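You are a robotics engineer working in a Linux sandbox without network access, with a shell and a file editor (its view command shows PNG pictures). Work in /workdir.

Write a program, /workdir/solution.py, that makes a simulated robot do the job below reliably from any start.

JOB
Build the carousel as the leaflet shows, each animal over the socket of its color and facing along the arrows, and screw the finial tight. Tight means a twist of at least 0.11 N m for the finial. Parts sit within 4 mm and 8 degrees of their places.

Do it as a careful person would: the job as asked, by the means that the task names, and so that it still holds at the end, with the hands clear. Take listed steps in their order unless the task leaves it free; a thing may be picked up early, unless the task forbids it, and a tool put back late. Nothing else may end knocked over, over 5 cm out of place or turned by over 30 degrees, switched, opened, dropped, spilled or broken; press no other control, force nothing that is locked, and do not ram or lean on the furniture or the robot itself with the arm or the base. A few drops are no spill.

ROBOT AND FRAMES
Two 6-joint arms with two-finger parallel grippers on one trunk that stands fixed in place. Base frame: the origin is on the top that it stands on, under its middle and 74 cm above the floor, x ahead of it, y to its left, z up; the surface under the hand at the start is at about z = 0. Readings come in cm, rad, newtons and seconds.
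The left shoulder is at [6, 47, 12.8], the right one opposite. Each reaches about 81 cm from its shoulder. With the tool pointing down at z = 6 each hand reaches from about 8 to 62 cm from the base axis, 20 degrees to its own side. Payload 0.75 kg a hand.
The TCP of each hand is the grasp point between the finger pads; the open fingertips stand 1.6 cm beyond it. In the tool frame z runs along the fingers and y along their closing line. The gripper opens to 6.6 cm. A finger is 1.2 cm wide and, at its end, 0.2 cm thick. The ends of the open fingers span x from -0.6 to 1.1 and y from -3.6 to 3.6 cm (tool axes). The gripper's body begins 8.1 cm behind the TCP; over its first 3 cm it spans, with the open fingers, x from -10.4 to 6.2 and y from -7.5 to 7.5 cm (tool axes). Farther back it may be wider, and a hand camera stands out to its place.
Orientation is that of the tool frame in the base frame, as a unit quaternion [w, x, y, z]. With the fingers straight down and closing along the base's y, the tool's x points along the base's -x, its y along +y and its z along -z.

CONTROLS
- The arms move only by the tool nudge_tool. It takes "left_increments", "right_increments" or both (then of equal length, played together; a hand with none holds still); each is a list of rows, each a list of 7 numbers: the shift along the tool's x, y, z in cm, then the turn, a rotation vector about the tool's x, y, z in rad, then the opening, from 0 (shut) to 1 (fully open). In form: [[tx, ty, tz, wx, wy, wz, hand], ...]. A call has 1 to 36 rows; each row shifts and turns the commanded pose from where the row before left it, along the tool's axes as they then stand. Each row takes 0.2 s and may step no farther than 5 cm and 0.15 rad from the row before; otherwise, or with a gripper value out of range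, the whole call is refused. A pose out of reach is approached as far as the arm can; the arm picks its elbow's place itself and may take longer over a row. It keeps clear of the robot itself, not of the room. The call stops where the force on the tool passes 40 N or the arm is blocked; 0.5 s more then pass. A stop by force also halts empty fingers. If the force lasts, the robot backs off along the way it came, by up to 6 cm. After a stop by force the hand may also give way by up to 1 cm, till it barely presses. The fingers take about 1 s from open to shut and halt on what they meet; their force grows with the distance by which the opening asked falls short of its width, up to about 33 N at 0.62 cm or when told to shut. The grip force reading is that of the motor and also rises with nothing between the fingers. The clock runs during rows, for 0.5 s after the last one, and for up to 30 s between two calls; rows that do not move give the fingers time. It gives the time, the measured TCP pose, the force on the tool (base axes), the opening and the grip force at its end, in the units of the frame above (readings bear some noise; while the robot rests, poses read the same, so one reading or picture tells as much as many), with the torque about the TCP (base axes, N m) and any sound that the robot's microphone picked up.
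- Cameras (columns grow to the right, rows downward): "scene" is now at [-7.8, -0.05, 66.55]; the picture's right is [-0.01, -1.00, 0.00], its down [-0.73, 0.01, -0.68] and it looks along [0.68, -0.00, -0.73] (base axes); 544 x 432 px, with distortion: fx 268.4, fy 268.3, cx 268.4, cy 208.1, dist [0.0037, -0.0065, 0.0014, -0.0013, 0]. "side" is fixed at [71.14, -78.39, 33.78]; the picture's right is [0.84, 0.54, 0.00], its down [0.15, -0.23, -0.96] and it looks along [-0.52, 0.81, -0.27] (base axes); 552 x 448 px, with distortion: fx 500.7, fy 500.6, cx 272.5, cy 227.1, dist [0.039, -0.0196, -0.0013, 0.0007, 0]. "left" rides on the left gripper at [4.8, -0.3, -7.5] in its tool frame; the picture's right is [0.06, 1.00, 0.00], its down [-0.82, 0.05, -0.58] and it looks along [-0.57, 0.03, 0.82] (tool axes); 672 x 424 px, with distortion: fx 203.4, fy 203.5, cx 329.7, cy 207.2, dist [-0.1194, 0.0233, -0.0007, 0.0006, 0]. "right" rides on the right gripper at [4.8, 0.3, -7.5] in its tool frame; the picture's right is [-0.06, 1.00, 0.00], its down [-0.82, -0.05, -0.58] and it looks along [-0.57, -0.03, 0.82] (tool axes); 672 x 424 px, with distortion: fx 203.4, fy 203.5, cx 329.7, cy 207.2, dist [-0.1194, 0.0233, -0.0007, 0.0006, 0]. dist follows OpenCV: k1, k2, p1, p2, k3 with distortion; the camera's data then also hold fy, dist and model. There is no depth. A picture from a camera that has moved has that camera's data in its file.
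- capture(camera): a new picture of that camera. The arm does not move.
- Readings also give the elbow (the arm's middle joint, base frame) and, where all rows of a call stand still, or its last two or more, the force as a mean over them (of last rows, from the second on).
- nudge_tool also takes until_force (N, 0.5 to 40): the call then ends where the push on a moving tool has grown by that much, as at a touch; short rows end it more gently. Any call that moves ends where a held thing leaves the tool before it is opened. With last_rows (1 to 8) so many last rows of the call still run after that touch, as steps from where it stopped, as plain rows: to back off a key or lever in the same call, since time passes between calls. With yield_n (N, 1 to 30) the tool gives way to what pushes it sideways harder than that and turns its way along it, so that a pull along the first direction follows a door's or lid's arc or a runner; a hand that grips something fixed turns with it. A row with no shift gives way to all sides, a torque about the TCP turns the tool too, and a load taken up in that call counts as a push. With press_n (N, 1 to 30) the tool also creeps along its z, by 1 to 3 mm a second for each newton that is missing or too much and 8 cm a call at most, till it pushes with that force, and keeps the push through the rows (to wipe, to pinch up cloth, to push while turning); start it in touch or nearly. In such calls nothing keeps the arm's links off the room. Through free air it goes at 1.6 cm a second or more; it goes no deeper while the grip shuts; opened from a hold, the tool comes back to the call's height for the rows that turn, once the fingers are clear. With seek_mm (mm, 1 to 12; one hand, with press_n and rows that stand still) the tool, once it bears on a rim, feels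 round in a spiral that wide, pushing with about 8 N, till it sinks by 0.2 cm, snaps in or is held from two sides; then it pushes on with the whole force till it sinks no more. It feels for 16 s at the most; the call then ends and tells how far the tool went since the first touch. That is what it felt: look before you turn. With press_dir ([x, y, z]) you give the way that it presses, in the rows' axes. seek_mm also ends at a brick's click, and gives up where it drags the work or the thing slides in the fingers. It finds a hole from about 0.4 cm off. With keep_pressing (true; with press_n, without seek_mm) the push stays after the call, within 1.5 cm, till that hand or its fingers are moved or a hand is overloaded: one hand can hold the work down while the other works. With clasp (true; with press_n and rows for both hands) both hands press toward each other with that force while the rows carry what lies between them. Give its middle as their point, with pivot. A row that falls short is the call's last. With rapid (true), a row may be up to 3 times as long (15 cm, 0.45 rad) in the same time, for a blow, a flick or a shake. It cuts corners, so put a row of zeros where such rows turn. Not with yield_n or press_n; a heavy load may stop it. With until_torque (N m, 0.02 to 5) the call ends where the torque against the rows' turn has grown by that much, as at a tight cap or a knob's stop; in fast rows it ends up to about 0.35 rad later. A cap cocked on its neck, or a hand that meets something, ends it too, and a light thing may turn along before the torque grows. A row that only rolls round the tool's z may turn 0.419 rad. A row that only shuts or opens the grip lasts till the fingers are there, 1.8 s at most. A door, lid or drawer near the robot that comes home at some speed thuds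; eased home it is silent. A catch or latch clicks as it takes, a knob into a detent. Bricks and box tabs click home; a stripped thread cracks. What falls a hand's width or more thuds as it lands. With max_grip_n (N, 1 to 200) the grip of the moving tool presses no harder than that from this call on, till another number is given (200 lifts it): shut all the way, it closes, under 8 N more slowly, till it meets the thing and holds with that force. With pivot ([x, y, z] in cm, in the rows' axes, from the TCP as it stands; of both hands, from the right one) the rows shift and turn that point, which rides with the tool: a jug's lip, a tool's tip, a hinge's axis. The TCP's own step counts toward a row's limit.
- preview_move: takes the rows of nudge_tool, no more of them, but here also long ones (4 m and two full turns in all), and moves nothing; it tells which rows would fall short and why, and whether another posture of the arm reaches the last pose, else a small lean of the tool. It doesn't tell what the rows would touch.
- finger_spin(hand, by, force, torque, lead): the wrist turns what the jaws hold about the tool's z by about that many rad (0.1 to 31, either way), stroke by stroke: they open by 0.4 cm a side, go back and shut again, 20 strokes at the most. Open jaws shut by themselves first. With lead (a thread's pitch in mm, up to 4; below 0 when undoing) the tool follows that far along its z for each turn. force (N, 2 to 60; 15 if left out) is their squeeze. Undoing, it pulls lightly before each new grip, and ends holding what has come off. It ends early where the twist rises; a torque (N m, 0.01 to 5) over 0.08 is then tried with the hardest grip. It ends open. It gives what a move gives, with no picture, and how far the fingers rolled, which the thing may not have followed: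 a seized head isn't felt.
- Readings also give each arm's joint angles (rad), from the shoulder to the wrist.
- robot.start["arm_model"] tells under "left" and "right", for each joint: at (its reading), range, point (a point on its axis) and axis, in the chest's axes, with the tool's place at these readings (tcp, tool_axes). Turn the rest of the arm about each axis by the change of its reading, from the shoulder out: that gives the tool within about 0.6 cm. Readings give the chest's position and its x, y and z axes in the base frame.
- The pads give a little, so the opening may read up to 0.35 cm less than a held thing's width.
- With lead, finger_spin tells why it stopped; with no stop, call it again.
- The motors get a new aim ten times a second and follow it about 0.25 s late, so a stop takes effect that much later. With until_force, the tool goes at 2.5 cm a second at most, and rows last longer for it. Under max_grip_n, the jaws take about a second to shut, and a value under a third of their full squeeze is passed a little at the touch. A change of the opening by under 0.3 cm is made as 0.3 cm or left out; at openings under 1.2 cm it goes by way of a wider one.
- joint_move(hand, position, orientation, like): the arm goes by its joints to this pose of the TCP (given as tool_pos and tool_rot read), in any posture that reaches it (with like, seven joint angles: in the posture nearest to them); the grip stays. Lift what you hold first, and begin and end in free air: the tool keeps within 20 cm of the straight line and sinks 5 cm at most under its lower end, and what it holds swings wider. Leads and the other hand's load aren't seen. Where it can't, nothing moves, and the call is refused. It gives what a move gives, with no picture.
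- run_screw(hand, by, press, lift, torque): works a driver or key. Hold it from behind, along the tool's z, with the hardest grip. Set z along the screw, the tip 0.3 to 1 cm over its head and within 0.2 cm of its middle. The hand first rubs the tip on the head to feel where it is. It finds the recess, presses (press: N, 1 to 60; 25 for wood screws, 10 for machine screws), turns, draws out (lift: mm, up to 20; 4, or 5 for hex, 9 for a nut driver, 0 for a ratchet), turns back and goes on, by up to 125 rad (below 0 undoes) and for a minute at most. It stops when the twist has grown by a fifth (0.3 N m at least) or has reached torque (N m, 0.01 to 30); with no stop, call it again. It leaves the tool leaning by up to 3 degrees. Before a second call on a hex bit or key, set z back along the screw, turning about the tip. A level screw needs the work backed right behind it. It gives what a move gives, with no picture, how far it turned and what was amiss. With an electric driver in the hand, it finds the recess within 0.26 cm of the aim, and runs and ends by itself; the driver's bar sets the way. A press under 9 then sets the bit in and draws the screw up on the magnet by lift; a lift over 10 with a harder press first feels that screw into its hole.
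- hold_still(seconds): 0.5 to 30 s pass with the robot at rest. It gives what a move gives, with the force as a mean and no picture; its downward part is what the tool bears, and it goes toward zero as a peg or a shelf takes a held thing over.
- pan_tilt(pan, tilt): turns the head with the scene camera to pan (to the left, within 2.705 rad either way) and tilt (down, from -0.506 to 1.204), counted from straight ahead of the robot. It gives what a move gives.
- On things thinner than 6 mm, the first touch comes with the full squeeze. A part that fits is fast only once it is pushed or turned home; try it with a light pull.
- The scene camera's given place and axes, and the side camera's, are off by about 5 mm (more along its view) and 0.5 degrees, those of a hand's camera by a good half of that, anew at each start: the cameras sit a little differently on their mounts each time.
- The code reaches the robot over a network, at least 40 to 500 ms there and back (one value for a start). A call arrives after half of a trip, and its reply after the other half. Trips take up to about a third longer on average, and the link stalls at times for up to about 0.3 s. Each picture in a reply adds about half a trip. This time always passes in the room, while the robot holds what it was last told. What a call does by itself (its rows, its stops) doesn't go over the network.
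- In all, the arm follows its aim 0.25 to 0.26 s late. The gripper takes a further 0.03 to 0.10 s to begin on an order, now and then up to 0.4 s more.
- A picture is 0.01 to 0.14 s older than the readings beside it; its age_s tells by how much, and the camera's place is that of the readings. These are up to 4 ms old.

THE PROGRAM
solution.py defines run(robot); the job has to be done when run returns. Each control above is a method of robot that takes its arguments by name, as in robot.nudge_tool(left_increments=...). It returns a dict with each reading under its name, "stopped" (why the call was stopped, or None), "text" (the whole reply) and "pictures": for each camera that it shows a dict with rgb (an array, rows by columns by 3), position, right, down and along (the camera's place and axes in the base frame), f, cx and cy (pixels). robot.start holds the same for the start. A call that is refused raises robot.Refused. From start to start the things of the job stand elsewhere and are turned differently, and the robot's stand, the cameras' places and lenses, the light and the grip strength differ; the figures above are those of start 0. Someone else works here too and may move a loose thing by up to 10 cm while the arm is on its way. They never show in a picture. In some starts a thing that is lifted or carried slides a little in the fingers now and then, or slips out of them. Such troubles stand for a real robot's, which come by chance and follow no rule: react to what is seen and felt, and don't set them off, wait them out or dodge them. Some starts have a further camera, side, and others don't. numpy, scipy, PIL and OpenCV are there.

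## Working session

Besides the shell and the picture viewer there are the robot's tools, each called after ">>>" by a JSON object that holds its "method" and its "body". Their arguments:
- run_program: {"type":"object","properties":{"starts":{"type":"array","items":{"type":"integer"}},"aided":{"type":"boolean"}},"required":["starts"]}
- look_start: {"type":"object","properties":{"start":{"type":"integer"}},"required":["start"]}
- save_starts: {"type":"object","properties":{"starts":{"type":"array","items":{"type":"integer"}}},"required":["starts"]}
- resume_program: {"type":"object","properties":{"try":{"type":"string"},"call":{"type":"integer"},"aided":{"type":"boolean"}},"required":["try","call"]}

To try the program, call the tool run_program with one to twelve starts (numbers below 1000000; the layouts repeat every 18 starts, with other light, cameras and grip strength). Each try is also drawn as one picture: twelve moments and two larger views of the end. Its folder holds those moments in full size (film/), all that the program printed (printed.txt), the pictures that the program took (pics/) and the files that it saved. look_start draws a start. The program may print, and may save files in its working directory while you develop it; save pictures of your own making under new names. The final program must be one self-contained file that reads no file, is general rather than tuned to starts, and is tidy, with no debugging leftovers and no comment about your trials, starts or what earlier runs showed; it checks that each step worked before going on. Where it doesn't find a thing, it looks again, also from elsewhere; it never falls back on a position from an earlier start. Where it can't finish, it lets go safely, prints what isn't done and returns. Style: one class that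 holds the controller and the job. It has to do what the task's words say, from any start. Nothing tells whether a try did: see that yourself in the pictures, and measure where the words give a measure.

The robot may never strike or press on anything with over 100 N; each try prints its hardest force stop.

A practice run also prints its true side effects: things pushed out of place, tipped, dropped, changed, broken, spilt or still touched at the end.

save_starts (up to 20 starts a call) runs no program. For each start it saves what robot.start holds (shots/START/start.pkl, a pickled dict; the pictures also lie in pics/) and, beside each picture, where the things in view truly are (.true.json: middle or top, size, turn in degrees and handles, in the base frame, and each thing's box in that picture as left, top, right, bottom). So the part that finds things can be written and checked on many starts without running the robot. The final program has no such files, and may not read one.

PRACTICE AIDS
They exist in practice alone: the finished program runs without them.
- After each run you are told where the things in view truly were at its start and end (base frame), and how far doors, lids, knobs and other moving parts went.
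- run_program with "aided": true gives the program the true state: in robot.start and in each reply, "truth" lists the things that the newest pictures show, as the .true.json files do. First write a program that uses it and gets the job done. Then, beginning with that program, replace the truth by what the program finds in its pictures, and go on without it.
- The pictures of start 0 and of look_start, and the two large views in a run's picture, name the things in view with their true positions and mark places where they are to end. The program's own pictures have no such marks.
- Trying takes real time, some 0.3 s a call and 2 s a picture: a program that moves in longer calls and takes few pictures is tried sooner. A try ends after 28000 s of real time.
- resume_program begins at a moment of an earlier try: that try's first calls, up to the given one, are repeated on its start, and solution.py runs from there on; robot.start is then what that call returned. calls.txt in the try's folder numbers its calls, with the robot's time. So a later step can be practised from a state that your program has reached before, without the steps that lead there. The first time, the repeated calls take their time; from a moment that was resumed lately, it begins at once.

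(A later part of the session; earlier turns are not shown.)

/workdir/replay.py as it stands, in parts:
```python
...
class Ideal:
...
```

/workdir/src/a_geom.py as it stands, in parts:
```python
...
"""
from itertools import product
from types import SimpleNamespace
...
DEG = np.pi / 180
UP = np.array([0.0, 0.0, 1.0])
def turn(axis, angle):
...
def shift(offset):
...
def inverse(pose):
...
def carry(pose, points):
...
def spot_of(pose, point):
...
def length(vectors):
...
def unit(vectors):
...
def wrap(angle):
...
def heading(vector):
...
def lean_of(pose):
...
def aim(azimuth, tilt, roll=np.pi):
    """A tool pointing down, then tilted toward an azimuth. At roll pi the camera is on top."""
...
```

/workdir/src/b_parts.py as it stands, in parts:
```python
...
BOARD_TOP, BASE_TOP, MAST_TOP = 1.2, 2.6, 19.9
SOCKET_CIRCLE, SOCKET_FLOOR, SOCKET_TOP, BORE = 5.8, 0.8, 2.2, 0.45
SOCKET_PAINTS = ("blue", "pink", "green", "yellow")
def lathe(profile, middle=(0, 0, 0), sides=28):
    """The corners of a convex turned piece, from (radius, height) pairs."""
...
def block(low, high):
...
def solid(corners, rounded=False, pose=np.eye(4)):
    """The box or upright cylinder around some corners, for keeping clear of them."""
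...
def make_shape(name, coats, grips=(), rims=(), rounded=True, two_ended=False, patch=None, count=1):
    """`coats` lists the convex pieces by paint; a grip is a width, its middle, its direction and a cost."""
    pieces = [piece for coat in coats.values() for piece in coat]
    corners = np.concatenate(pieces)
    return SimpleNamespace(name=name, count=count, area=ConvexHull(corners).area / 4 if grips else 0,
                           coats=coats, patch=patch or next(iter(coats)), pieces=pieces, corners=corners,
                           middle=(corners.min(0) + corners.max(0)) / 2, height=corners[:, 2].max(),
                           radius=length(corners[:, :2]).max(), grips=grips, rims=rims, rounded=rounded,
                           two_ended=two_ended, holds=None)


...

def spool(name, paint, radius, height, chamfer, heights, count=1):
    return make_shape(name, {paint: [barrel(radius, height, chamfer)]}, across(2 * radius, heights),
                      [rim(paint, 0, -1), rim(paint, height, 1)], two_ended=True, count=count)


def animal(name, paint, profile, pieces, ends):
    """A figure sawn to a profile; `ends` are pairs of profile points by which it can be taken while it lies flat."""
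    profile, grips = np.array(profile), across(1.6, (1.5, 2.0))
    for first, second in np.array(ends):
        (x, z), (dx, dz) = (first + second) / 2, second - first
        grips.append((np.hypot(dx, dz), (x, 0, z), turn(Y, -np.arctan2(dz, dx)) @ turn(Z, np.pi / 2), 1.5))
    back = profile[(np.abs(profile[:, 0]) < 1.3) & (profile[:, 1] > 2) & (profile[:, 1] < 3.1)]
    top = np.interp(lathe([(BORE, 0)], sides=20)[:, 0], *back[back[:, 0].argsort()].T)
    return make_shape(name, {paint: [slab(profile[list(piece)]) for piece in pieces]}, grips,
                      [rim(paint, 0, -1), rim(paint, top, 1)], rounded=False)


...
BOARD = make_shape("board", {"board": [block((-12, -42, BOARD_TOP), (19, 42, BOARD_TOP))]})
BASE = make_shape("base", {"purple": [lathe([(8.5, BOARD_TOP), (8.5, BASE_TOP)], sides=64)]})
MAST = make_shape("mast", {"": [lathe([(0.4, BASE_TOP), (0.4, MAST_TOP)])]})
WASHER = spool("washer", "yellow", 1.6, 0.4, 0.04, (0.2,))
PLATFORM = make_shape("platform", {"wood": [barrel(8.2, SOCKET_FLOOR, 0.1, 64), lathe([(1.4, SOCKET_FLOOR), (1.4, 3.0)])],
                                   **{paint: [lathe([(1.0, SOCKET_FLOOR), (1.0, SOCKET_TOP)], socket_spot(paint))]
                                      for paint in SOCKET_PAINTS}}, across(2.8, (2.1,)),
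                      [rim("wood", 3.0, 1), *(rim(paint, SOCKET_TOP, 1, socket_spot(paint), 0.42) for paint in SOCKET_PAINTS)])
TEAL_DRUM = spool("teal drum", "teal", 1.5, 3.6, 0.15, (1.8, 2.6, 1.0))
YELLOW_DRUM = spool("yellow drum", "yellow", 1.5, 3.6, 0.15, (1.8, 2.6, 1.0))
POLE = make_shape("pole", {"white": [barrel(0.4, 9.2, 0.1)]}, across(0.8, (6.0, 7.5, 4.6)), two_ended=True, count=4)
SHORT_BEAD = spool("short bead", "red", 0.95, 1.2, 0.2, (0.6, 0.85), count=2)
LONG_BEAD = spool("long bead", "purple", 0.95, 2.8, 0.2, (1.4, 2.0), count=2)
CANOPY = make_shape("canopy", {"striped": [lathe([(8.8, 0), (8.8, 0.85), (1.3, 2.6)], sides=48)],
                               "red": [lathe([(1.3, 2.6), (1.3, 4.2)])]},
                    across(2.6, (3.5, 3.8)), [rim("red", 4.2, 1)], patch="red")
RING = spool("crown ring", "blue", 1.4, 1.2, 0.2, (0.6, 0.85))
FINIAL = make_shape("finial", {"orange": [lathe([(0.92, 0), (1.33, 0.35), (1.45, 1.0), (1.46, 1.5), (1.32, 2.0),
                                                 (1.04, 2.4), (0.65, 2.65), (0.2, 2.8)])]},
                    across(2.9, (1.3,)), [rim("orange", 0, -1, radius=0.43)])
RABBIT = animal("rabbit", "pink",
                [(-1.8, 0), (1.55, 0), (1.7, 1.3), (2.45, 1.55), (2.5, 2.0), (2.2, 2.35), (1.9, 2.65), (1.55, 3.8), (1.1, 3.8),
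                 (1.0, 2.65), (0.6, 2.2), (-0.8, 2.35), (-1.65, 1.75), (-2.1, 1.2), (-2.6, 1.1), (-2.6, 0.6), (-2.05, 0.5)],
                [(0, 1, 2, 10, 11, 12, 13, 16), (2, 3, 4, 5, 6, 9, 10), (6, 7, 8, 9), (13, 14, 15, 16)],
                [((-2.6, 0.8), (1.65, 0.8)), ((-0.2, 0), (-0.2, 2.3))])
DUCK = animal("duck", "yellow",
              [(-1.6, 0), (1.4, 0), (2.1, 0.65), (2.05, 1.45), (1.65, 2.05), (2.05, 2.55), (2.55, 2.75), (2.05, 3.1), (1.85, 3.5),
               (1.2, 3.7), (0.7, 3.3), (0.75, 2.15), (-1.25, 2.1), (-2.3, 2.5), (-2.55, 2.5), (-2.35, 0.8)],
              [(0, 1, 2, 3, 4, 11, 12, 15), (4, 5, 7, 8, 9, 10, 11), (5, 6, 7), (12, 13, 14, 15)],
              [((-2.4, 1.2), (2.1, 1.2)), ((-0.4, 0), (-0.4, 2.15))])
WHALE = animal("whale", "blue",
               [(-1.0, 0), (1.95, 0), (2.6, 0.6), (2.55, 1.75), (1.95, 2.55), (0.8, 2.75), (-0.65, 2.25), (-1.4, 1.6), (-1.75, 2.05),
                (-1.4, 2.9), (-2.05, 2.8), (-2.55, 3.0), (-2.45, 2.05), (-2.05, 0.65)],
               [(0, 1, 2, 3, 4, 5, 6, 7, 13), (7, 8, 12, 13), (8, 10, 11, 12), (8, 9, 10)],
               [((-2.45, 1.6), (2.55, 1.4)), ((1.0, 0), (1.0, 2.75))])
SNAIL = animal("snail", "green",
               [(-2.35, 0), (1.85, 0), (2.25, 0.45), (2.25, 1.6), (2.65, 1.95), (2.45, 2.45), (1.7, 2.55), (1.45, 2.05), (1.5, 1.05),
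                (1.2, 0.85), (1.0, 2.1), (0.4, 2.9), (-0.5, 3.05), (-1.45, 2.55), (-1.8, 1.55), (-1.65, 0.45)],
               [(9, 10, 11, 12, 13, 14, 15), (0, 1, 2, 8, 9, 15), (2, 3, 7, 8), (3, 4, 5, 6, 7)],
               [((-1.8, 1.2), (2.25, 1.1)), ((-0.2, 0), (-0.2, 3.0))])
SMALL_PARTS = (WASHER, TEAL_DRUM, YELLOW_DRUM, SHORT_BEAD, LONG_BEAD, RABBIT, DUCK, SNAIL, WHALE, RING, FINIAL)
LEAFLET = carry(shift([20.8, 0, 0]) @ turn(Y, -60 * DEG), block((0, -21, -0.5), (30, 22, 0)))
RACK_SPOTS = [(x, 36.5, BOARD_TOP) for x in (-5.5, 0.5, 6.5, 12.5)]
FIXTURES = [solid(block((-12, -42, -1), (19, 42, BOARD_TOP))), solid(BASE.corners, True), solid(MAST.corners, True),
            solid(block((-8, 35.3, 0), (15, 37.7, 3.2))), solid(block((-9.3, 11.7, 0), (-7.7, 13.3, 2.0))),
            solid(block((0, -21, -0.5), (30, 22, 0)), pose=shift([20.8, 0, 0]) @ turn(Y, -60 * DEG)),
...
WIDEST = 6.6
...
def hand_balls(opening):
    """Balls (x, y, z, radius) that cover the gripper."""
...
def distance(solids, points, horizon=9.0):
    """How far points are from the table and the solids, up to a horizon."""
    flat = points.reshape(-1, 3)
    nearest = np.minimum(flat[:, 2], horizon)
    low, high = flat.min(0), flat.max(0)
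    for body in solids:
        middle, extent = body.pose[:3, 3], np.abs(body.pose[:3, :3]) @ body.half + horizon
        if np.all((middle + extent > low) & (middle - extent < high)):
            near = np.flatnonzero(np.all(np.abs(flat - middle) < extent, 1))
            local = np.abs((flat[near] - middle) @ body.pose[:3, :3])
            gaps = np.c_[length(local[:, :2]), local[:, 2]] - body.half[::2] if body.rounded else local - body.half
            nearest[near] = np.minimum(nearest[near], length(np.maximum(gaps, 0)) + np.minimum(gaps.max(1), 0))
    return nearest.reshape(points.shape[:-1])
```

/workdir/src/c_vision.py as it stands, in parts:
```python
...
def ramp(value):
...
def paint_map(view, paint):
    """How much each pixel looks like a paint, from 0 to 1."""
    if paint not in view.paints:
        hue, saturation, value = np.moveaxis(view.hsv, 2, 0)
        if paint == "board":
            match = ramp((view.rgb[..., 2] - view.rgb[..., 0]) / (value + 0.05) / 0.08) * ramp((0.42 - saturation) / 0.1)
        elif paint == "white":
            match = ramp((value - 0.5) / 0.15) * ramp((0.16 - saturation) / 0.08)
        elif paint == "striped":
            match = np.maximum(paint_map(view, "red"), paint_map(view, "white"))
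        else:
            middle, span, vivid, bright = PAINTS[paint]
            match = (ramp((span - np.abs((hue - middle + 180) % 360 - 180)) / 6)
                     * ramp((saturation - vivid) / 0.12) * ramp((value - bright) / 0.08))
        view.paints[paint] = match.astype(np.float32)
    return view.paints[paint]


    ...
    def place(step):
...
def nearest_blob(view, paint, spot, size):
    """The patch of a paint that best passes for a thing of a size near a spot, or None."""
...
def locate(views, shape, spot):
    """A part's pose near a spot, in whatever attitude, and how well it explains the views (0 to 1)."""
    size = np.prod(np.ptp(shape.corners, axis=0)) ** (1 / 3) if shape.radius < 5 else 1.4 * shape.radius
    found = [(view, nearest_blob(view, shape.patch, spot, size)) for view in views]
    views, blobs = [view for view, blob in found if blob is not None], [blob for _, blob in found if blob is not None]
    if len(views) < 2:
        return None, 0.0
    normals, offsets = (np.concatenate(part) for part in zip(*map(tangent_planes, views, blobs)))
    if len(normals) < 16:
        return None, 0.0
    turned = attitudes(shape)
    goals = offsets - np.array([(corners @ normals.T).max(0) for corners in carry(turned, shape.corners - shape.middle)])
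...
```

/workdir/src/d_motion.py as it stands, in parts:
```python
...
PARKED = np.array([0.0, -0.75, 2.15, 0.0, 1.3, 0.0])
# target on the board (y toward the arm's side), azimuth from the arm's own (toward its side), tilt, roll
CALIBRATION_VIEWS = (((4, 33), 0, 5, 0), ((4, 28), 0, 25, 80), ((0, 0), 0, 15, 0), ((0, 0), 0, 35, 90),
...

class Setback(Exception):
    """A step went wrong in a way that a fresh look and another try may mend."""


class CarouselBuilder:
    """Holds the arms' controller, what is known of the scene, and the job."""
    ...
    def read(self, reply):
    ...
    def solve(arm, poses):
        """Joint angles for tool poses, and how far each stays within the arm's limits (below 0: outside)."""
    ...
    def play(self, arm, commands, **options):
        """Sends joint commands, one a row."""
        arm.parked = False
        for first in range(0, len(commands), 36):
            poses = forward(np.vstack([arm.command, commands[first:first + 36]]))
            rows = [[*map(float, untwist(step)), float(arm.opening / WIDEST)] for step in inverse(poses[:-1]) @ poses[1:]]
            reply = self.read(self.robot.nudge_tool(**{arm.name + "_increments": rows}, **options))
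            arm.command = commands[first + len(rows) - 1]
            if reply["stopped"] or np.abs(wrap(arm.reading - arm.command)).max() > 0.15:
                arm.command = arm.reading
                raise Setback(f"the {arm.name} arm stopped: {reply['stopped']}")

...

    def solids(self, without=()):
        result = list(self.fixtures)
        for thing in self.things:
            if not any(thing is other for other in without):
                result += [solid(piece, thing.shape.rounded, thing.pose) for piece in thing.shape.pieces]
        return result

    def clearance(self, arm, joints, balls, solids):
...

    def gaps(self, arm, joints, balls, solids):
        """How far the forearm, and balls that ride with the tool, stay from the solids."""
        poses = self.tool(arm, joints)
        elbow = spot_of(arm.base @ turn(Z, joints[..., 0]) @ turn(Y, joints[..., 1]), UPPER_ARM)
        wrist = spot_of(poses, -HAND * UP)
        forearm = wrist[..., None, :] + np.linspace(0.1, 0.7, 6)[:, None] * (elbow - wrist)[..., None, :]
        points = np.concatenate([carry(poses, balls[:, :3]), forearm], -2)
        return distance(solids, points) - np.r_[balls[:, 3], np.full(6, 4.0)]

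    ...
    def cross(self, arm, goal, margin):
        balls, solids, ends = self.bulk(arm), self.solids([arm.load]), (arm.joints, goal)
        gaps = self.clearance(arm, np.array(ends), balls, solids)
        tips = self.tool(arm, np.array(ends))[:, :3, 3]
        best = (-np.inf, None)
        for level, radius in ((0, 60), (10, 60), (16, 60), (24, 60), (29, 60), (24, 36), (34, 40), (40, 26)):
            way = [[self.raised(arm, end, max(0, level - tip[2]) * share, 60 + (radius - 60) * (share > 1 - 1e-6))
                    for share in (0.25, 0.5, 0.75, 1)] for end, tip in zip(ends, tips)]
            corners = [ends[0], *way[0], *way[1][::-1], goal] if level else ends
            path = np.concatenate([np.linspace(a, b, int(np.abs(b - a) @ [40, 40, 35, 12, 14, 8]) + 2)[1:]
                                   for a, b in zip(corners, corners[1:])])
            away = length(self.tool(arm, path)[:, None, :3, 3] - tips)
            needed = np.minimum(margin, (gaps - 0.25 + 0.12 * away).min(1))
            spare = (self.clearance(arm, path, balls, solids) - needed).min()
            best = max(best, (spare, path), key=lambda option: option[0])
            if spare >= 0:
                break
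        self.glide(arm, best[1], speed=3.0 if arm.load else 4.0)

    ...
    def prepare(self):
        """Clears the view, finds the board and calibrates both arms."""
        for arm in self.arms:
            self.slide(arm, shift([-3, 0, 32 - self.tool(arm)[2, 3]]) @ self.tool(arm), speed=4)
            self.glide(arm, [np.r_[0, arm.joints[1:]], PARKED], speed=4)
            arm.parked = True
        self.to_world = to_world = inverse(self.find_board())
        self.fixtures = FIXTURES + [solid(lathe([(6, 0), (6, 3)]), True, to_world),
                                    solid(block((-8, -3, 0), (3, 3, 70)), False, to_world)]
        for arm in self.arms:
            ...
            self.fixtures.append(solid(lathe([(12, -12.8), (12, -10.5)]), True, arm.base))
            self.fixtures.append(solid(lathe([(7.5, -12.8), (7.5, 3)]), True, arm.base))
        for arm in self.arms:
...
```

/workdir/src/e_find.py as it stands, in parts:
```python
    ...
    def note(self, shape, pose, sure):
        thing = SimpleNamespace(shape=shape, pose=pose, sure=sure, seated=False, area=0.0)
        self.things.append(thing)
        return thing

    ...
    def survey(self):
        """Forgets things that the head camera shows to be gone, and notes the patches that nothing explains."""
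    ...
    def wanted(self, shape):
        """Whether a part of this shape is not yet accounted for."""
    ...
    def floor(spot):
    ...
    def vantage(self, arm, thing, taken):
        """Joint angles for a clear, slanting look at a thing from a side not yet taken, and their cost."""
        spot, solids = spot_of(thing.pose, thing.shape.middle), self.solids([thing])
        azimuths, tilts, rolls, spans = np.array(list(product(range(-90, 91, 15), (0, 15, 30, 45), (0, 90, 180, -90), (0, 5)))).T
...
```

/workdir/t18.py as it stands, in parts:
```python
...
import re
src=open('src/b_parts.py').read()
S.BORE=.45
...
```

```bash
cd /workdir && python3 - <<'E'
s=open('src/b_parts.py').read()
def rep(a,b):
    global s
    assert s.count(a)>=1,a
    s=s.replace(a,b)
rep('[((-2.6, 0.8), (1.65, 0.8)), ((-0.2, 0), (-0.2, 2.3))]','[((-2.6, 1.3), (2.5, 1.3)), ((-0.3, 0), (-0.3, 2.35))]')
rep('[((-2.4, 1.2), (2.1, 1.2)), ((-0.4, 0), (-0.4, 2.15))]','[((-2.55, 2.4), (2.55, 2.4)), ((-0.4, 0), (-0.4, 2.15))]')
rep('[((-2.45, 1.6), (2.55, 1.4)), ((1.0, 0), (1.0, 2.75))]','[((-2.55, 1.8), (2.6, 1.8)), ((0.9, 0), (0.9, 2.75))]')
rep('[((-1.8, 1.2), (2.25, 1.1)), ((-0.2, 0), (-0.2, 3.0))]','[((-1.8, 1.8), (2.65, 1.8)), ((-0.3, 0), (-0.3, 3.05))]')
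rep('''    for first, second in np.array(ends):
        (x, z), (dx, dz) = (first + second) / 2, second - first
        grips.append((np.hypot(dx, dz), (x, 0, z), turn(Y, -np.arctan2(dz, dx)) @ turn(Z, np.pi / 2), 1.5))
''','''    for first, second in np.array(ends):
        (x, z), (dx, dz) = (first + second) / 2, second - first
        grips.append((np.hypot(dx, dz), (x, 0, z), turn(Y, -np.arctan2(dz, dx)) @ turn(Z, np.pi / 2), 2.5))
''')
rep('WASHER = spool("washer", "yellow", 1.6, 0.4, 0.04, (0.2,))','WASHER = spool("washer", "brass", 1.6, 0.4, 0.04, (0.2,), patch="yellow")')
rep('def spool(name, paint, radius, height, chamfer, heights, count=1):','def spool(name, paint, radius, height, chamfer, heights, **traits):')
rep('two_ended=True, count=count)','two_ended=True, **traits)')
rep(', holds=None)',')')
rep('''FIXTURES = [solid(block((-12, -42, -1), (19, 42, BOARD_TOP))), solid(BASE.corners, True), solid(MAST.corners, True),
''','''FLOORS = [solid(block((-99, -99, -9), (99, 99, 0))), solid(block((-12, -42, -1), (19, 42, BOARD_TOP)))]
FIXTURES = [solid(BASE.corners, True), solid(MAST.corners, True),
''')
rep('solid(block((-8, 35.3, 0), (15, 37.7, 3.2)))','solid(block((-7.6, 35.3, 0), (14.6, 37.7, 3.2)))')
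rep('''    """How far points are from the table and the solids, up to a horizon."""
    flat = points.reshape(-1, 3)
    nearest = np.minimum(flat[:, 2], horizon)
    low, high = flat.min(0), flat.max(0)
''','''    """How far points are from the solids, up to a horizon."""
    flat = points.reshape(-1, 3)
    nearest = np.full(len(flat), horizon)
    low, high = flat.min(0, initial=np.inf), flat.max(0, initial=-np.inf)
''')
rep('''            near = np.flatnonzero(np.all(np.abs(flat - middle) < extent, 1))
''','''            near = np.flatnonzero(np.abs(flat[:, 1] - middle[1]) < extent[1])
            near = near[(np.abs(flat[near, 0] - middle[0]) < extent[0]) & (np.abs(flat[near, 2] - middle[2]) < extent[2])]
''')
s+='''
# points between the pads (x and z of the tool), each with its cost
PINCHES = ((0.35, 1.0, 0.0), (0.3, 0.35, 0.1), (0.35, 1.25, 0.5), (0.05, 1.4, 2.5), (0.6, 1.4, 2.5))
SLACK = 1.3  # how much wider than a part the fingers open


@cache
def holds_of(name):
    """The ways to hold a part: its pose in the tool's frame, the width held, a cost, and a cost for threading it so."""
    shape = next(shape for shape in PARTS if shape.name == name)
    tilts = np.arange(-90, 90, 7.5) * DEG if shape.two_ended else np.arange(-180, 180, 7.5) * DEG
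    sides = np.arange(24) * 15 * DEG if shape is PLATFORM else (0,) if shape.rounded else (0, np.pi)
    hulls = [ConvexHull(piece).equations for piece in shape.pieces]
    found = []
    for (width, middle, way, cost), (x, z, extra), side in product(shape.grips, PINCHES[:5 if shape is WASHER else 3], sides):
        tools, balls = shift(middle) @ way @ aim(side, tilts) @ shift([-x, 0, -z]), hand_balls(width + 0.2)
        points = carry(tools, balls[:, :3])
        gaps = np.min([(points @ hull[:, :3].T + hull[:, 3]).max(2) for hull in hulls], 0) - balls[:, 3]
        for tool in tools[np.all(gaps > np.where(balls[:, 2] < -8, 0.5, 0.0), 1)]:
            slant = np.arccos(unit(spot_of(tool, (4.75, 0, -7.54)))[2]) / DEG
            found.append((inverse(tool), width, cost + extra, ((slant - 10) / 12) ** 2 if slant < 42 else np.inf))
    return SimpleNamespace(**dict(zip(("poses", "widths", "costs", "threading"), map(np.array, zip(*found)))))


def twins(shape):
    """The turns of a part that leave it the same."""
    if not shape.rounded or shape is PLATFORM:
        return np.eye(4)[None]
    spins = turn(Z, np.arange(24) * 15 * DEG)
    return np.r_[spins, shift(shape.height * UP) @ turn(Y, np.pi) @ spins] if shape.two_ended else spins
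'''
rep('LEAFLET = ','PARTS = (*SMALL_PARTS, PLATFORM, CANOPY, POLE)\nLEAFLET = ')
open('src/b_parts.py','w').write(s)

s=open('src/a_geom.py').read()
rep('from itertools import product','from functools import cache\nfrom itertools import product')
open('src/a_geom.py','w').write(s)

s=open('src/c_vision.py').read()
rep('''        elif paint == "striped":''','''        elif paint == "brass":
            match = np.maximum(paint_map(view, "yellow"), ramp((value - 0.97) / 0.04))
        elif paint == "striped":''')
rep('''nearest_blob(view, shape.patch, spot, size))''','''nearest_blob(view, "brass" if shape is WASHER else shape.patch, spot, size))''')
open('src/c_vision.py','w').write(s)

s=open('src/d_motion.py').read()
rep('''    def solids(self, without=()):
        result = list(self.fixtures)
        for thing in self.things:
            if not any(thing is other for other in without):
                result += [solid(piece, thing.shape.rounded, thing.pose) for piece in thing.shape.pieces]
        return result
''','''    def solids(self, without=None, floors=True):
        result = self.fixtures + FLOORS * floors
        for thing in self.things:
            if thing is without:
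                continue
            if thing.sure or thing.shape.rounded:
                result += [solid(piece, thing.shape.rounded, thing.pose) for piece in thing.shape.pieces]
            else:
                result.append(solid(lathe([(3, 0), (3, 4)]), True, thing.pose))
        return result
''')
rep('self.solids([arm.load])','self.solids(arm.load)')
rep('''            if reply["stopped"] or np.abs(wrap(arm.reading - arm.command)).max() > 0.15:
                arm.command = arm.reading
                raise Setback(f"the {arm.name} arm stopped: {reply['stopped']}")''',
'''            if reply["stopped"] or "out of reach" in reply["text"] or np.abs(wrap(arm.reading - arm.command)).max() > 0.2:
                arm.command = arm.reading
                raise Setback(f"the {arm.name} arm stopped: {reply['stopped'] or 'short of its goal'}")''')
rep('''lathe([(7.5, -12.8), (7.5, 3)])''','''lathe([(9.5, -12.8), (9.5, 3)])''')
open('src/d_motion.py','w').write(s)
s=open('src/e_find.py').read()
rep('self.solids([thing])','self.solids(thing)')
rep('sure=sure, seated=False, area=0.0)','sure=sure, seated=False, socket=None, area=0.0)')
open('src/e_find.py','w').write(s)
E
cat > src/f_plan.py <<'E'
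    # ---- planning a part's way to its place

    def station(self, shape, socket):
        """Where a part belongs: its seats with their costs, and the point at which it first meets its rod or socket."""
        below = [thing for thing in self.things if thing.seated and thing.socket == socket]
        if socket is None:
            seat, mouth = shift((BASE_TOP + sum(thing.shape.height for thing in below)) * UP), MAST_TOP * UP
        else:
            foot = self.seated(PLATFORM).pose @ turn(Z, SOCKET_PAINTS.index(socket) * np.pi / 2) @ shift([SOCKET_CIRCLE, 0, 0])
            rise = SOCKET_FLOOR if shape is POLE else SOCKET_TOP + sum(t.shape.height for t in below if t.shape is not POLE)
            seat = foot @ shift(rise * UP) @ turn(Z, np.pi / 2)
            mouth = spot_of(foot, (SOCKET_TOP if shape is POLE else SOCKET_FLOOR + POLE.height) * UP)
        yaws = np.arange(24 if shape.rounded else 1) * 15 * DEG
        costs = 2 * np.sin(2 * yaws) ** 2 * (shape is PLATFORM)
        return SimpleNamespace(shape=shape, socket=socket, seats=seat @ turn(Z, yaws), costs=costs, mouth=mouth,
                               depth=mouth[2] - seat[2, 3])

    def seated(self, shape, socket=None):
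        return next(thing for thing in self.things if thing.seated and thing.shape is shape and thing.socket == socket)

    def stretch(self, arm, tools, rise):
        """Joint angles for tool poses, and what it costs to work there and `rise` higher so near the arm's limits."""
        joints, room = self.solve(arm, tools)
        above, higher = self.solve(arm, shift(rise * UP) @ tools)
        room = np.minimum(room, higher)
        usable = (room > 0.03) & (np.abs(above - joints).max(-1) < 0.3 + 0.07 * rise)
        return joints, np.where(usable, 2 * np.exp(-np.maximum(room, 0) / 0.1), np.inf)

    def crowding(self, arm, joints, widths, solids):
        """What it costs to have the hand at joint angles, opened round a width, so near the floor and the solids."""
        costs = np.zeros(len(joints))
        for width in np.unique(widths):
            balls = hand_balls(min(width + SLACK, WIDEST))
            needed = np.r_[0.1 + 0.04 * (1.6 - balls[:, 2]), np.ones(6)]
            for bodies, weight, scale in ((FLOORS, 1.0, 0.15), (solids, 3.0, 0.4)):
                chosen = np.flatnonzero((widths == width) & np.isfinite(costs))
                spare = (self.gaps(arm, joints[chosen], balls, bodies, 6.0) - needed).min(1)
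                costs[chosen] += np.where(spare < 0, np.inf, weight * np.exp(-np.abs(spare) / scale))
        return costs

    def rest_costs(self, arm, shape, poses, solids, allowed=True):
        """The cost of each hold on a part at each resting pose, and the best twin of that pose."""
        holds, turned = holds_of(shape.name), poses[:, None] @ twins(shape)
        upward = np.einsum("ptj,hkj->pthk", turned[..., 2, :3], holds.poses[:, 1:3, :3])
        costs = np.full(upward.shape[:3], np.inf)
        chosen = np.nonzero((np.abs(upward[..., 0]) < 0.5) & (upward[..., 1] < -0.5) & allowed)
        joints, strain = self.stretch(arm, turned[chosen[:2]] @ inverse(holds.poses)[chosen[2]], 5.0)
        usable = np.isfinite(strain)
        strain[usable] += self.crowding(arm, joints[usable], holds.widths[chosen[2]][usable], solids)
        costs[chosen] = strain + holds.costs[chosen[2]] + 4 * upward[chosen][:, 0] ** 2
        return costs.min(1), costs.argmin(1)

    def lowering_costs(self, arm, station, entries, widths, solids):
        """The cost of threading a part from tool poses at the mouth, and how deep the hand can follow it."""
        least, lowest = min(station.depth, 1.2 + (station.shape is not WASHER) * 0.6), station.depth
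        costs = self.stretch(arm, shift(-least * UP) @ entries, least + 3.0)[1]
        best, depths = np.full(len(entries), np.inf), np.zeros(len(entries))
        previous = self.solve(arm, entries)[0]
        for depth in (-1.5, *np.linspace(least, lowest, int((lowest - least) / 1.6) + 1)):
            chosen = np.flatnonzero(np.isfinite(costs))
            joints, room = self.solve(arm, shift(-depth * UP) @ entries[chosen])
            near = self.crowding(arm, joints, widths[chosen], solids)
            near[(room < 0.03) | (np.abs(joints - previous[chosen]).max(1) > 0.6)] = np.inf
            previous[chosen] = joints
            costs[chosen] += 0.25 * near
            total = costs[chosen] + near + (lowest - depth) * (0.25 if station.shape.rounded else 2.0)
            better = (total < best[chosen]) & (depth > 0)
            best[chosen[better]], depths[chosen[better]] = total[better], depth
        return best, depths

    def finish_costs(self, arm, station, solids):
        """The cost of each hold for putting a part in its place."""
        holds = holds_of(station.shape.name)
        chosen, costs = np.flatnonzero(np.isfinite(holds.threading)), np.full(len(holds.costs), np.inf)
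        entries = shift(station.depth * UP) @ station.seats[:, None] @ inverse(holds.poses[chosen])
        lowering = self.lowering_costs(arm, station, entries.reshape(-1, 4, 4),
                                       np.tile(holds.widths[chosen], len(entries)), solids)[0]
        costs[chosen] = (lowering.reshape(len(entries), -1) + station.costs[:, None]).min(0) + holds.threading[chosen]
        return costs

    def rests(self, thing, solids):
        """Poses in which a part may be set down on the way, each with a cost."""
        shape, reach = thing.shape, max(thing.shape.radius, thing.shape.height / 2)
        grid = np.array([(x, y, 0.0) for x in np.arange(-25, 14, 1.5) for y in np.arange(-38, 39, 1.5)])
        grid[:, 2] = [self.floor(spot) for spot in grid]
        edge = np.abs(np.max(np.abs(grid[:, :2] - BOARD.middle[:2]) - np.ptp(BOARD.corners[:, :2], axis=0) / 2, 1))
        room = np.minimum(distance(solids, grid + 0.8 * UP, 9.0 + reach), edge + 3.0) - reach
        grid, room = grid[(room > 2.5) & (edge > reach + 0.3)], room[(room > 2.5) & (edge > reach + 0.3)]
        if not len(grid):
            return np.zeros((0, 4, 4)), np.zeros(0)
        anchors = (thing.pose[:2, 3], (-18, 0), (-15, 10), (-15, -10), (0, 22), (0, -22), (8, 14), (8, -14))
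        spots = grid[sorted({np.argmax(room - 0.35 * length(grid[:, :2] - anchor)) for anchor in anchors})]
        yaws = turn(Z, np.arange(12) * 30 * DEG)
        stands = [(np.eye(4), 0.0)] if len(twins(shape)) > 1 else [(yaw, 0.0) for yaw in yaws]
        if shape is FINIAL:
            stands += [(yaw @ turn(Y, lean * DEG), lean / 5) for yaw in yaws for lean in (10, 20)]
        if not shape.rounded:
            stands += [(yaw @ turn(X, lean * DEG), 0.0) for yaw in yaws for lean in (90, -90) if lean_of(thing.pose) > 0.5]
        if shape is POLE:
            stands = [(yaw @ turn(Y, np.pi / 2), 3.0) for yaw in yaws[:6]]
        poses, costs = [], []
        for spot, (attitude, cost) in product(spots, stands):
            middle = spot_of(attitude, shape.middle)
            poses.append(shift(spot - [*middle[:2], carry(attitude, shape.corners)[:, 2].min()]) @ attitude)
            costs.append(cost)
        return np.array(poses), np.array(costs)

    def plan(self, thing, station):
        """The next move of a part: the arm, the hold, the part's pose as it is taken, and a rest (None: its place)."""
        shape, solids = thing.shape, self.solids(thing, floors=False)
        picks, turned = map(np.array, zip(*(self.rest_costs(arm, shape, thing.pose[None], solids) for arm in self.arms)))
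        picks, finish = picks[:, 0], np.array([self.finish_costs(arm, station, solids) for arm in self.arms])
        onward, rests, table = np.full(picks.shape, np.inf), [], None
        if (picks + finish).min() > REGRASP:
            rests, extra = self.rests(thing, solids)
        if len(rests):
            allowed = (holds_of(shape.name).costs < 0.2) | np.isfinite(picks).any(0) | np.isfinite(finish).any(0)
            table = np.array([self.rest_costs(arm, shape, rests, solids, allowed)[0] for arm in self.arms])
            value = REGRASP + extra + (table + finish[:, None]).min((0, 2))
            value = np.minimum(value, REGRASP + extra + (table + (table + value[:, None]).min(1, keepdims=True)).min((0, 2)))
            table = table + value[:, None]
            onward = table.min(1)
        totals = picks + np.minimum(finish, onward)
        side, hold = np.unravel_index(totals.argmin(), totals.shape)
        if np.isinf(totals[side, hold]):
            raise Setback(f"no way to take the {shape.name} to its place")
        return SimpleNamespace(arm=self.arms[side], hold=holds_of(shape.name).poses[hold], width=holds_of(shape.name).widths[hold],
                               pose=thing.pose @ twins(shape)[turned[side, 0, hold]], cost=totals[side, hold],
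                               rest=None if finish[side, hold] <= onward[side, hold] else rests[table[side, :, hold].argmin()])

E
python3 - <<'E'
s=open('/workdir/src/d_motion.py').read()
s=s.replace('def gaps(self, arm, joints, balls, solids):','def gaps(self, arm, joints, balls, solids, horizon=9.0):').replace('return distance(solids, points) - np.r_','return distance(solids, points, horizon) - np.r_')
s=s.replace("# target on the board","REGRASP = 5.0  # what it costs to set a part down on the way\n# target on the board")
s=s.replace('''

class Setback''','''STEPS = ((WASHER, None), (PLATFORM, None), (TEAL_DRUM, None), (YELLOW_DRUM, None),
         *((POLE, socket) for socket in SOCKET_PAINTS),
         (SHORT_BEAD, "yellow"), (SHORT_BEAD, "pink"), (LONG_BEAD, "green"), (LONG_BEAD, "blue"),
         (RABBIT, "pink"), (DUCK, "yellow"), (SNAIL, "green"), (WHALE, "blue"), (CANOPY, None), (RING, None), (FINIAL, None))


class Setback''',1).replace("-40))\nSTEPS","-40))\nSTEPS")
open('/workdir/src/d_motion.py','w').write(s)
E
cd /workdir; sed -n 1,20p src/d_motion.py
cat > t20.py <<'E'
# planner dry run on layouts with perfect execution
from solution import *
from replay import *
import sys,time
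def world(k):
    r=Ideal(k); b=CarouselBuilder(r); C=CarouselBuilder.calibrate; CarouselBuilder.calibrate=lambda s,a:None; b.prepare(); CarouselBuilder.calibrate=C
    b.survey(); guesses=b.things; b.things=[]
    T=r.start['truth']; W=b.to_world
    N={'brass washer':[WASHER],'carousel platform':[PLATFORM],'column drum':[TEAL_DRUM,YELLOW_DRUM],'striped canopy':[CANOPY],'crown ring':[RING],'carousel pole':[POLE]*4,'short bead':[SHORT_BEAD]*2,'wooden duck':[DUCK],'long bead':[LONG_BEAD]*2,'wooden whale':[WHALE],'wooden rabbit':[RABBIT],'wooden snail':[SNAIL]}
    w=[t for t in T if t['name']=='brass washer']
    if w: W=shift(np.array([-8.5,12.5,2.2])-w[0]['centre'])
    for t in T:
        if t['name'] not in N: continue
        s=N[t['name']].pop(0)
        R=turn(Z,t['yaw']*DEG)@(turn(Y,t['tilt']*DEG) if s.rounded else turn(X,t['tilt']*DEG))
        p=W@shift(t['centre'])@R@shift(-s.middle); p[2,3]+=max(0,-carry(p,s.corners)[:,2].min())
        b.note(s,p,True)
    for g in guesses:
        if all(length(spot_of(t.pose,t.shape.middle)[:2]-g.pose[:2,3])>2.5 for t in b.things) and b.wanted(g.shape): b.note(g.shape,g.pose,True)
    return b
def tdesc(arm,tool): 
    z=tool[:3,2]; return 'az%4.0f tilt%3.0f %s'%(heading(z)/DEG,np.arccos(-z[2])/DEG,'top' if tool[2,0]>0 else 'low')
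def simulate(b,verbose=True):
    for shape,socket in STEPS:
        c=[t for t in b.things if t.shape is shape and not t.seated]; st=b.station(shape,socket)
        if not c: print('missing',shape.name); th=b.note(shape,st.seats[0],True); th.seated=True; th.socket=socket; continue
        th=c[0]; t0=time.time(); txt=''; seat=st.seats[0]; cost=None
        for i in range(4):
            try: p=b.plan(th,st)
            except Setback as e: txt+=' FAIL'; break
            cost=cost or p.cost
            txt+=' [%s w%.1f pick %s'%(p.arm.name[0],p.width,tdesc(p.arm,p.pose@inverse(p.hold)))
            if p.rest is None:
                ent=shift(st.depth*UP)@st.seats@inverse(p.hold); cs,dp=b.lowering_costs(p.arm,st,ent,np.full(len(ent),p.width),b.solids(th,False)); j=(cs+st.costs).argmin(); seat=st.seats[j]
                txt+=' -> %s drop %.1f]'%(tdesc(p.arm,ent[j]),st.depth-dp[j]); break
            txt+=' -> rest %s lean %.0f]'%(p.rest[:2,3].round(),lean_of(p.rest)/DEG); th.pose=p.rest
        if verbose or 'FAIL' in txt or 'rest' in txt or cost>5: print('%-11s %-6s %4.1f %.1fs'%(shape.name,socket or '',cost or -1,time.time()-t0),txt,flush=True)
        th.pose=seat; th.seated=True; th.socket=socket
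if __name__=='__main__':
  for k in sys.argv[2:]:
    print('==',k); simulate(world(int(k)),sys.argv[1]=='v')
E
python3 build.py dev/e2.py; time python3 t20.py v 0
```

```text
# ---------------------------------------------------------------- the builder

PLAY = np.array([0.0035, 0.013, 0.008, 0.006, 0.006, 0.006])
PARKED = np.array([0.0, -0.75, 2.15, 0.0, 1.3, 0.0])
REGRASP = 5.0  # what it costs to set a part down on the way
# target on the board (y toward the arm's side), azimuth from the arm's own (toward its side), tilt, roll
CALIBRATION_VIEWS = (((4, 33), 0, 5, 0), ((4, 28), 0, 25, 80), ((0, 0), 0, 15, 0), ((0, 0), 0, 35, 90),
                     ((0, 0), 25, 40, 180), ((0, 0), -25, 40, 180), ((0, 0), 0, 30, -90), ((-6, 14), 0, 0, -40))
STEPS = ((WASHER, None), (PLATFORM, None), (TEAL_DRUM, None), (YELLOW_DRUM, None),
         *((POLE, socket) for socket in SOCKET_PAINTS),
         (SHORT_BEAD, "yellow"), (SHORT_BEAD, "pink"), (LONG_BEAD, "green"), (LONG_BEAD, "blue"),
         (RABBIT, "pink"), (DUCK, "yellow"), (SNAIL, "green"), (WHALE, "blue"), (CANOPY, None), (RING, None), (FINIAL, None))


class Setback(Exception):
    """A step went wrong in a way that a fresh look and another try may mend."""


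class CarouselBuilder:
    """Holds the arms' controller, what is known of the scene, and the job."""
== 0
washer              3.5 0.5s  [l w3.2 pick az  15 tilt 45 top -> az -30 tilt 45 top drop 1.6]
platform            2.7 5.0s  [l w2.8 pick az  35 tilt 45 top -> az -75 tilt 45 top drop 0.0]
teal drum           2.4 0.7s  [l w3.0 pick az -70 tilt 45 top -> az -30 tilt 45 top drop 0.0]
yellow drum         1.8 0.6s  [l w3.0 pick az -70 tilt 45 top -> az -30 tilt 45 top drop 0.0]
pole        blue    0.9 0.8s  [l w0.8 pick az  75 tilt 45 top -> az-105 tilt 45 top drop 0.0]
pole        pink    1.0 0.6s  [l w0.8 pick az -90 tilt 45 top -> az  -0 tilt 45 top drop 0.0]
pole        green   0.9 0.5s  [l w0.8 pick az -75 tilt 45 top -> az -90 tilt 45 top drop 0.0]
pole        yellow  0.9 0.6s  [l w0.8 pick az  45 tilt 45 top -> az  -0 tilt 45 top drop 0.0]
short bead  yellow  4.4 0.6s  [r w1.9 pick az -35 tilt 45 top -> az  15 tilt 45 top drop 6.0]
short bead  pink    2.3 0.5s  [r w1.9 pick az -32 tilt 15 top -> az  30 tilt 15 top drop 0.0]
long bead   green   1.7 0.4s  [l w1.9 pick az -40 tilt 38 top -> az-105 tilt 38 top drop 0.0]
long bead   blue    1.8 0.7s  [r w1.9 pick az   0 tilt 15 top -> az  45 tilt 15 top drop 0.0]
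rabbit      pink    1.9 0.2s  [l w1.6 pick az  97 tilt 38 top -> az  -0 tilt 38 top drop 0.0]
duck        yellow  7.2 1.9s  [r w1.6 pick az 130 tilt  0 top -> rest [-19.  -8.] lean 0] [l w1.6 pick az-120 tilt 38 top -> az  -0 tilt 38 top drop 0.0]
snail       green   7.0 1.6s  [r w1.6 pick az 180 tilt  0 top -> rest [-19.  -8.] lean 0] [l w1.6 pick az-120 tilt 38 top -> az -90 tilt 38 top drop 0.0]
whale       blue    1.6 0.2s  [l w1.6 pick az 101 tilt 30 top -> az -90 tilt 30 top drop 0.0]
canopy              1.3 0.4s  [r w2.6 pick az  97 tilt 45 top -> az  75 tilt 45 top drop 0.0]
crown ring          2.6 0.2s  [r w2.8 pick az-115 tilt  9 top -> az  75 tilt 38 top drop 0.7]
finial              1.1 0.2s  [l w2.9 pick az -45 tilt 38 top -> az -30 tilt 38 top drop 0.0]
real	0m16.888s
user	0m20.926s
sys	0m0.633s
```

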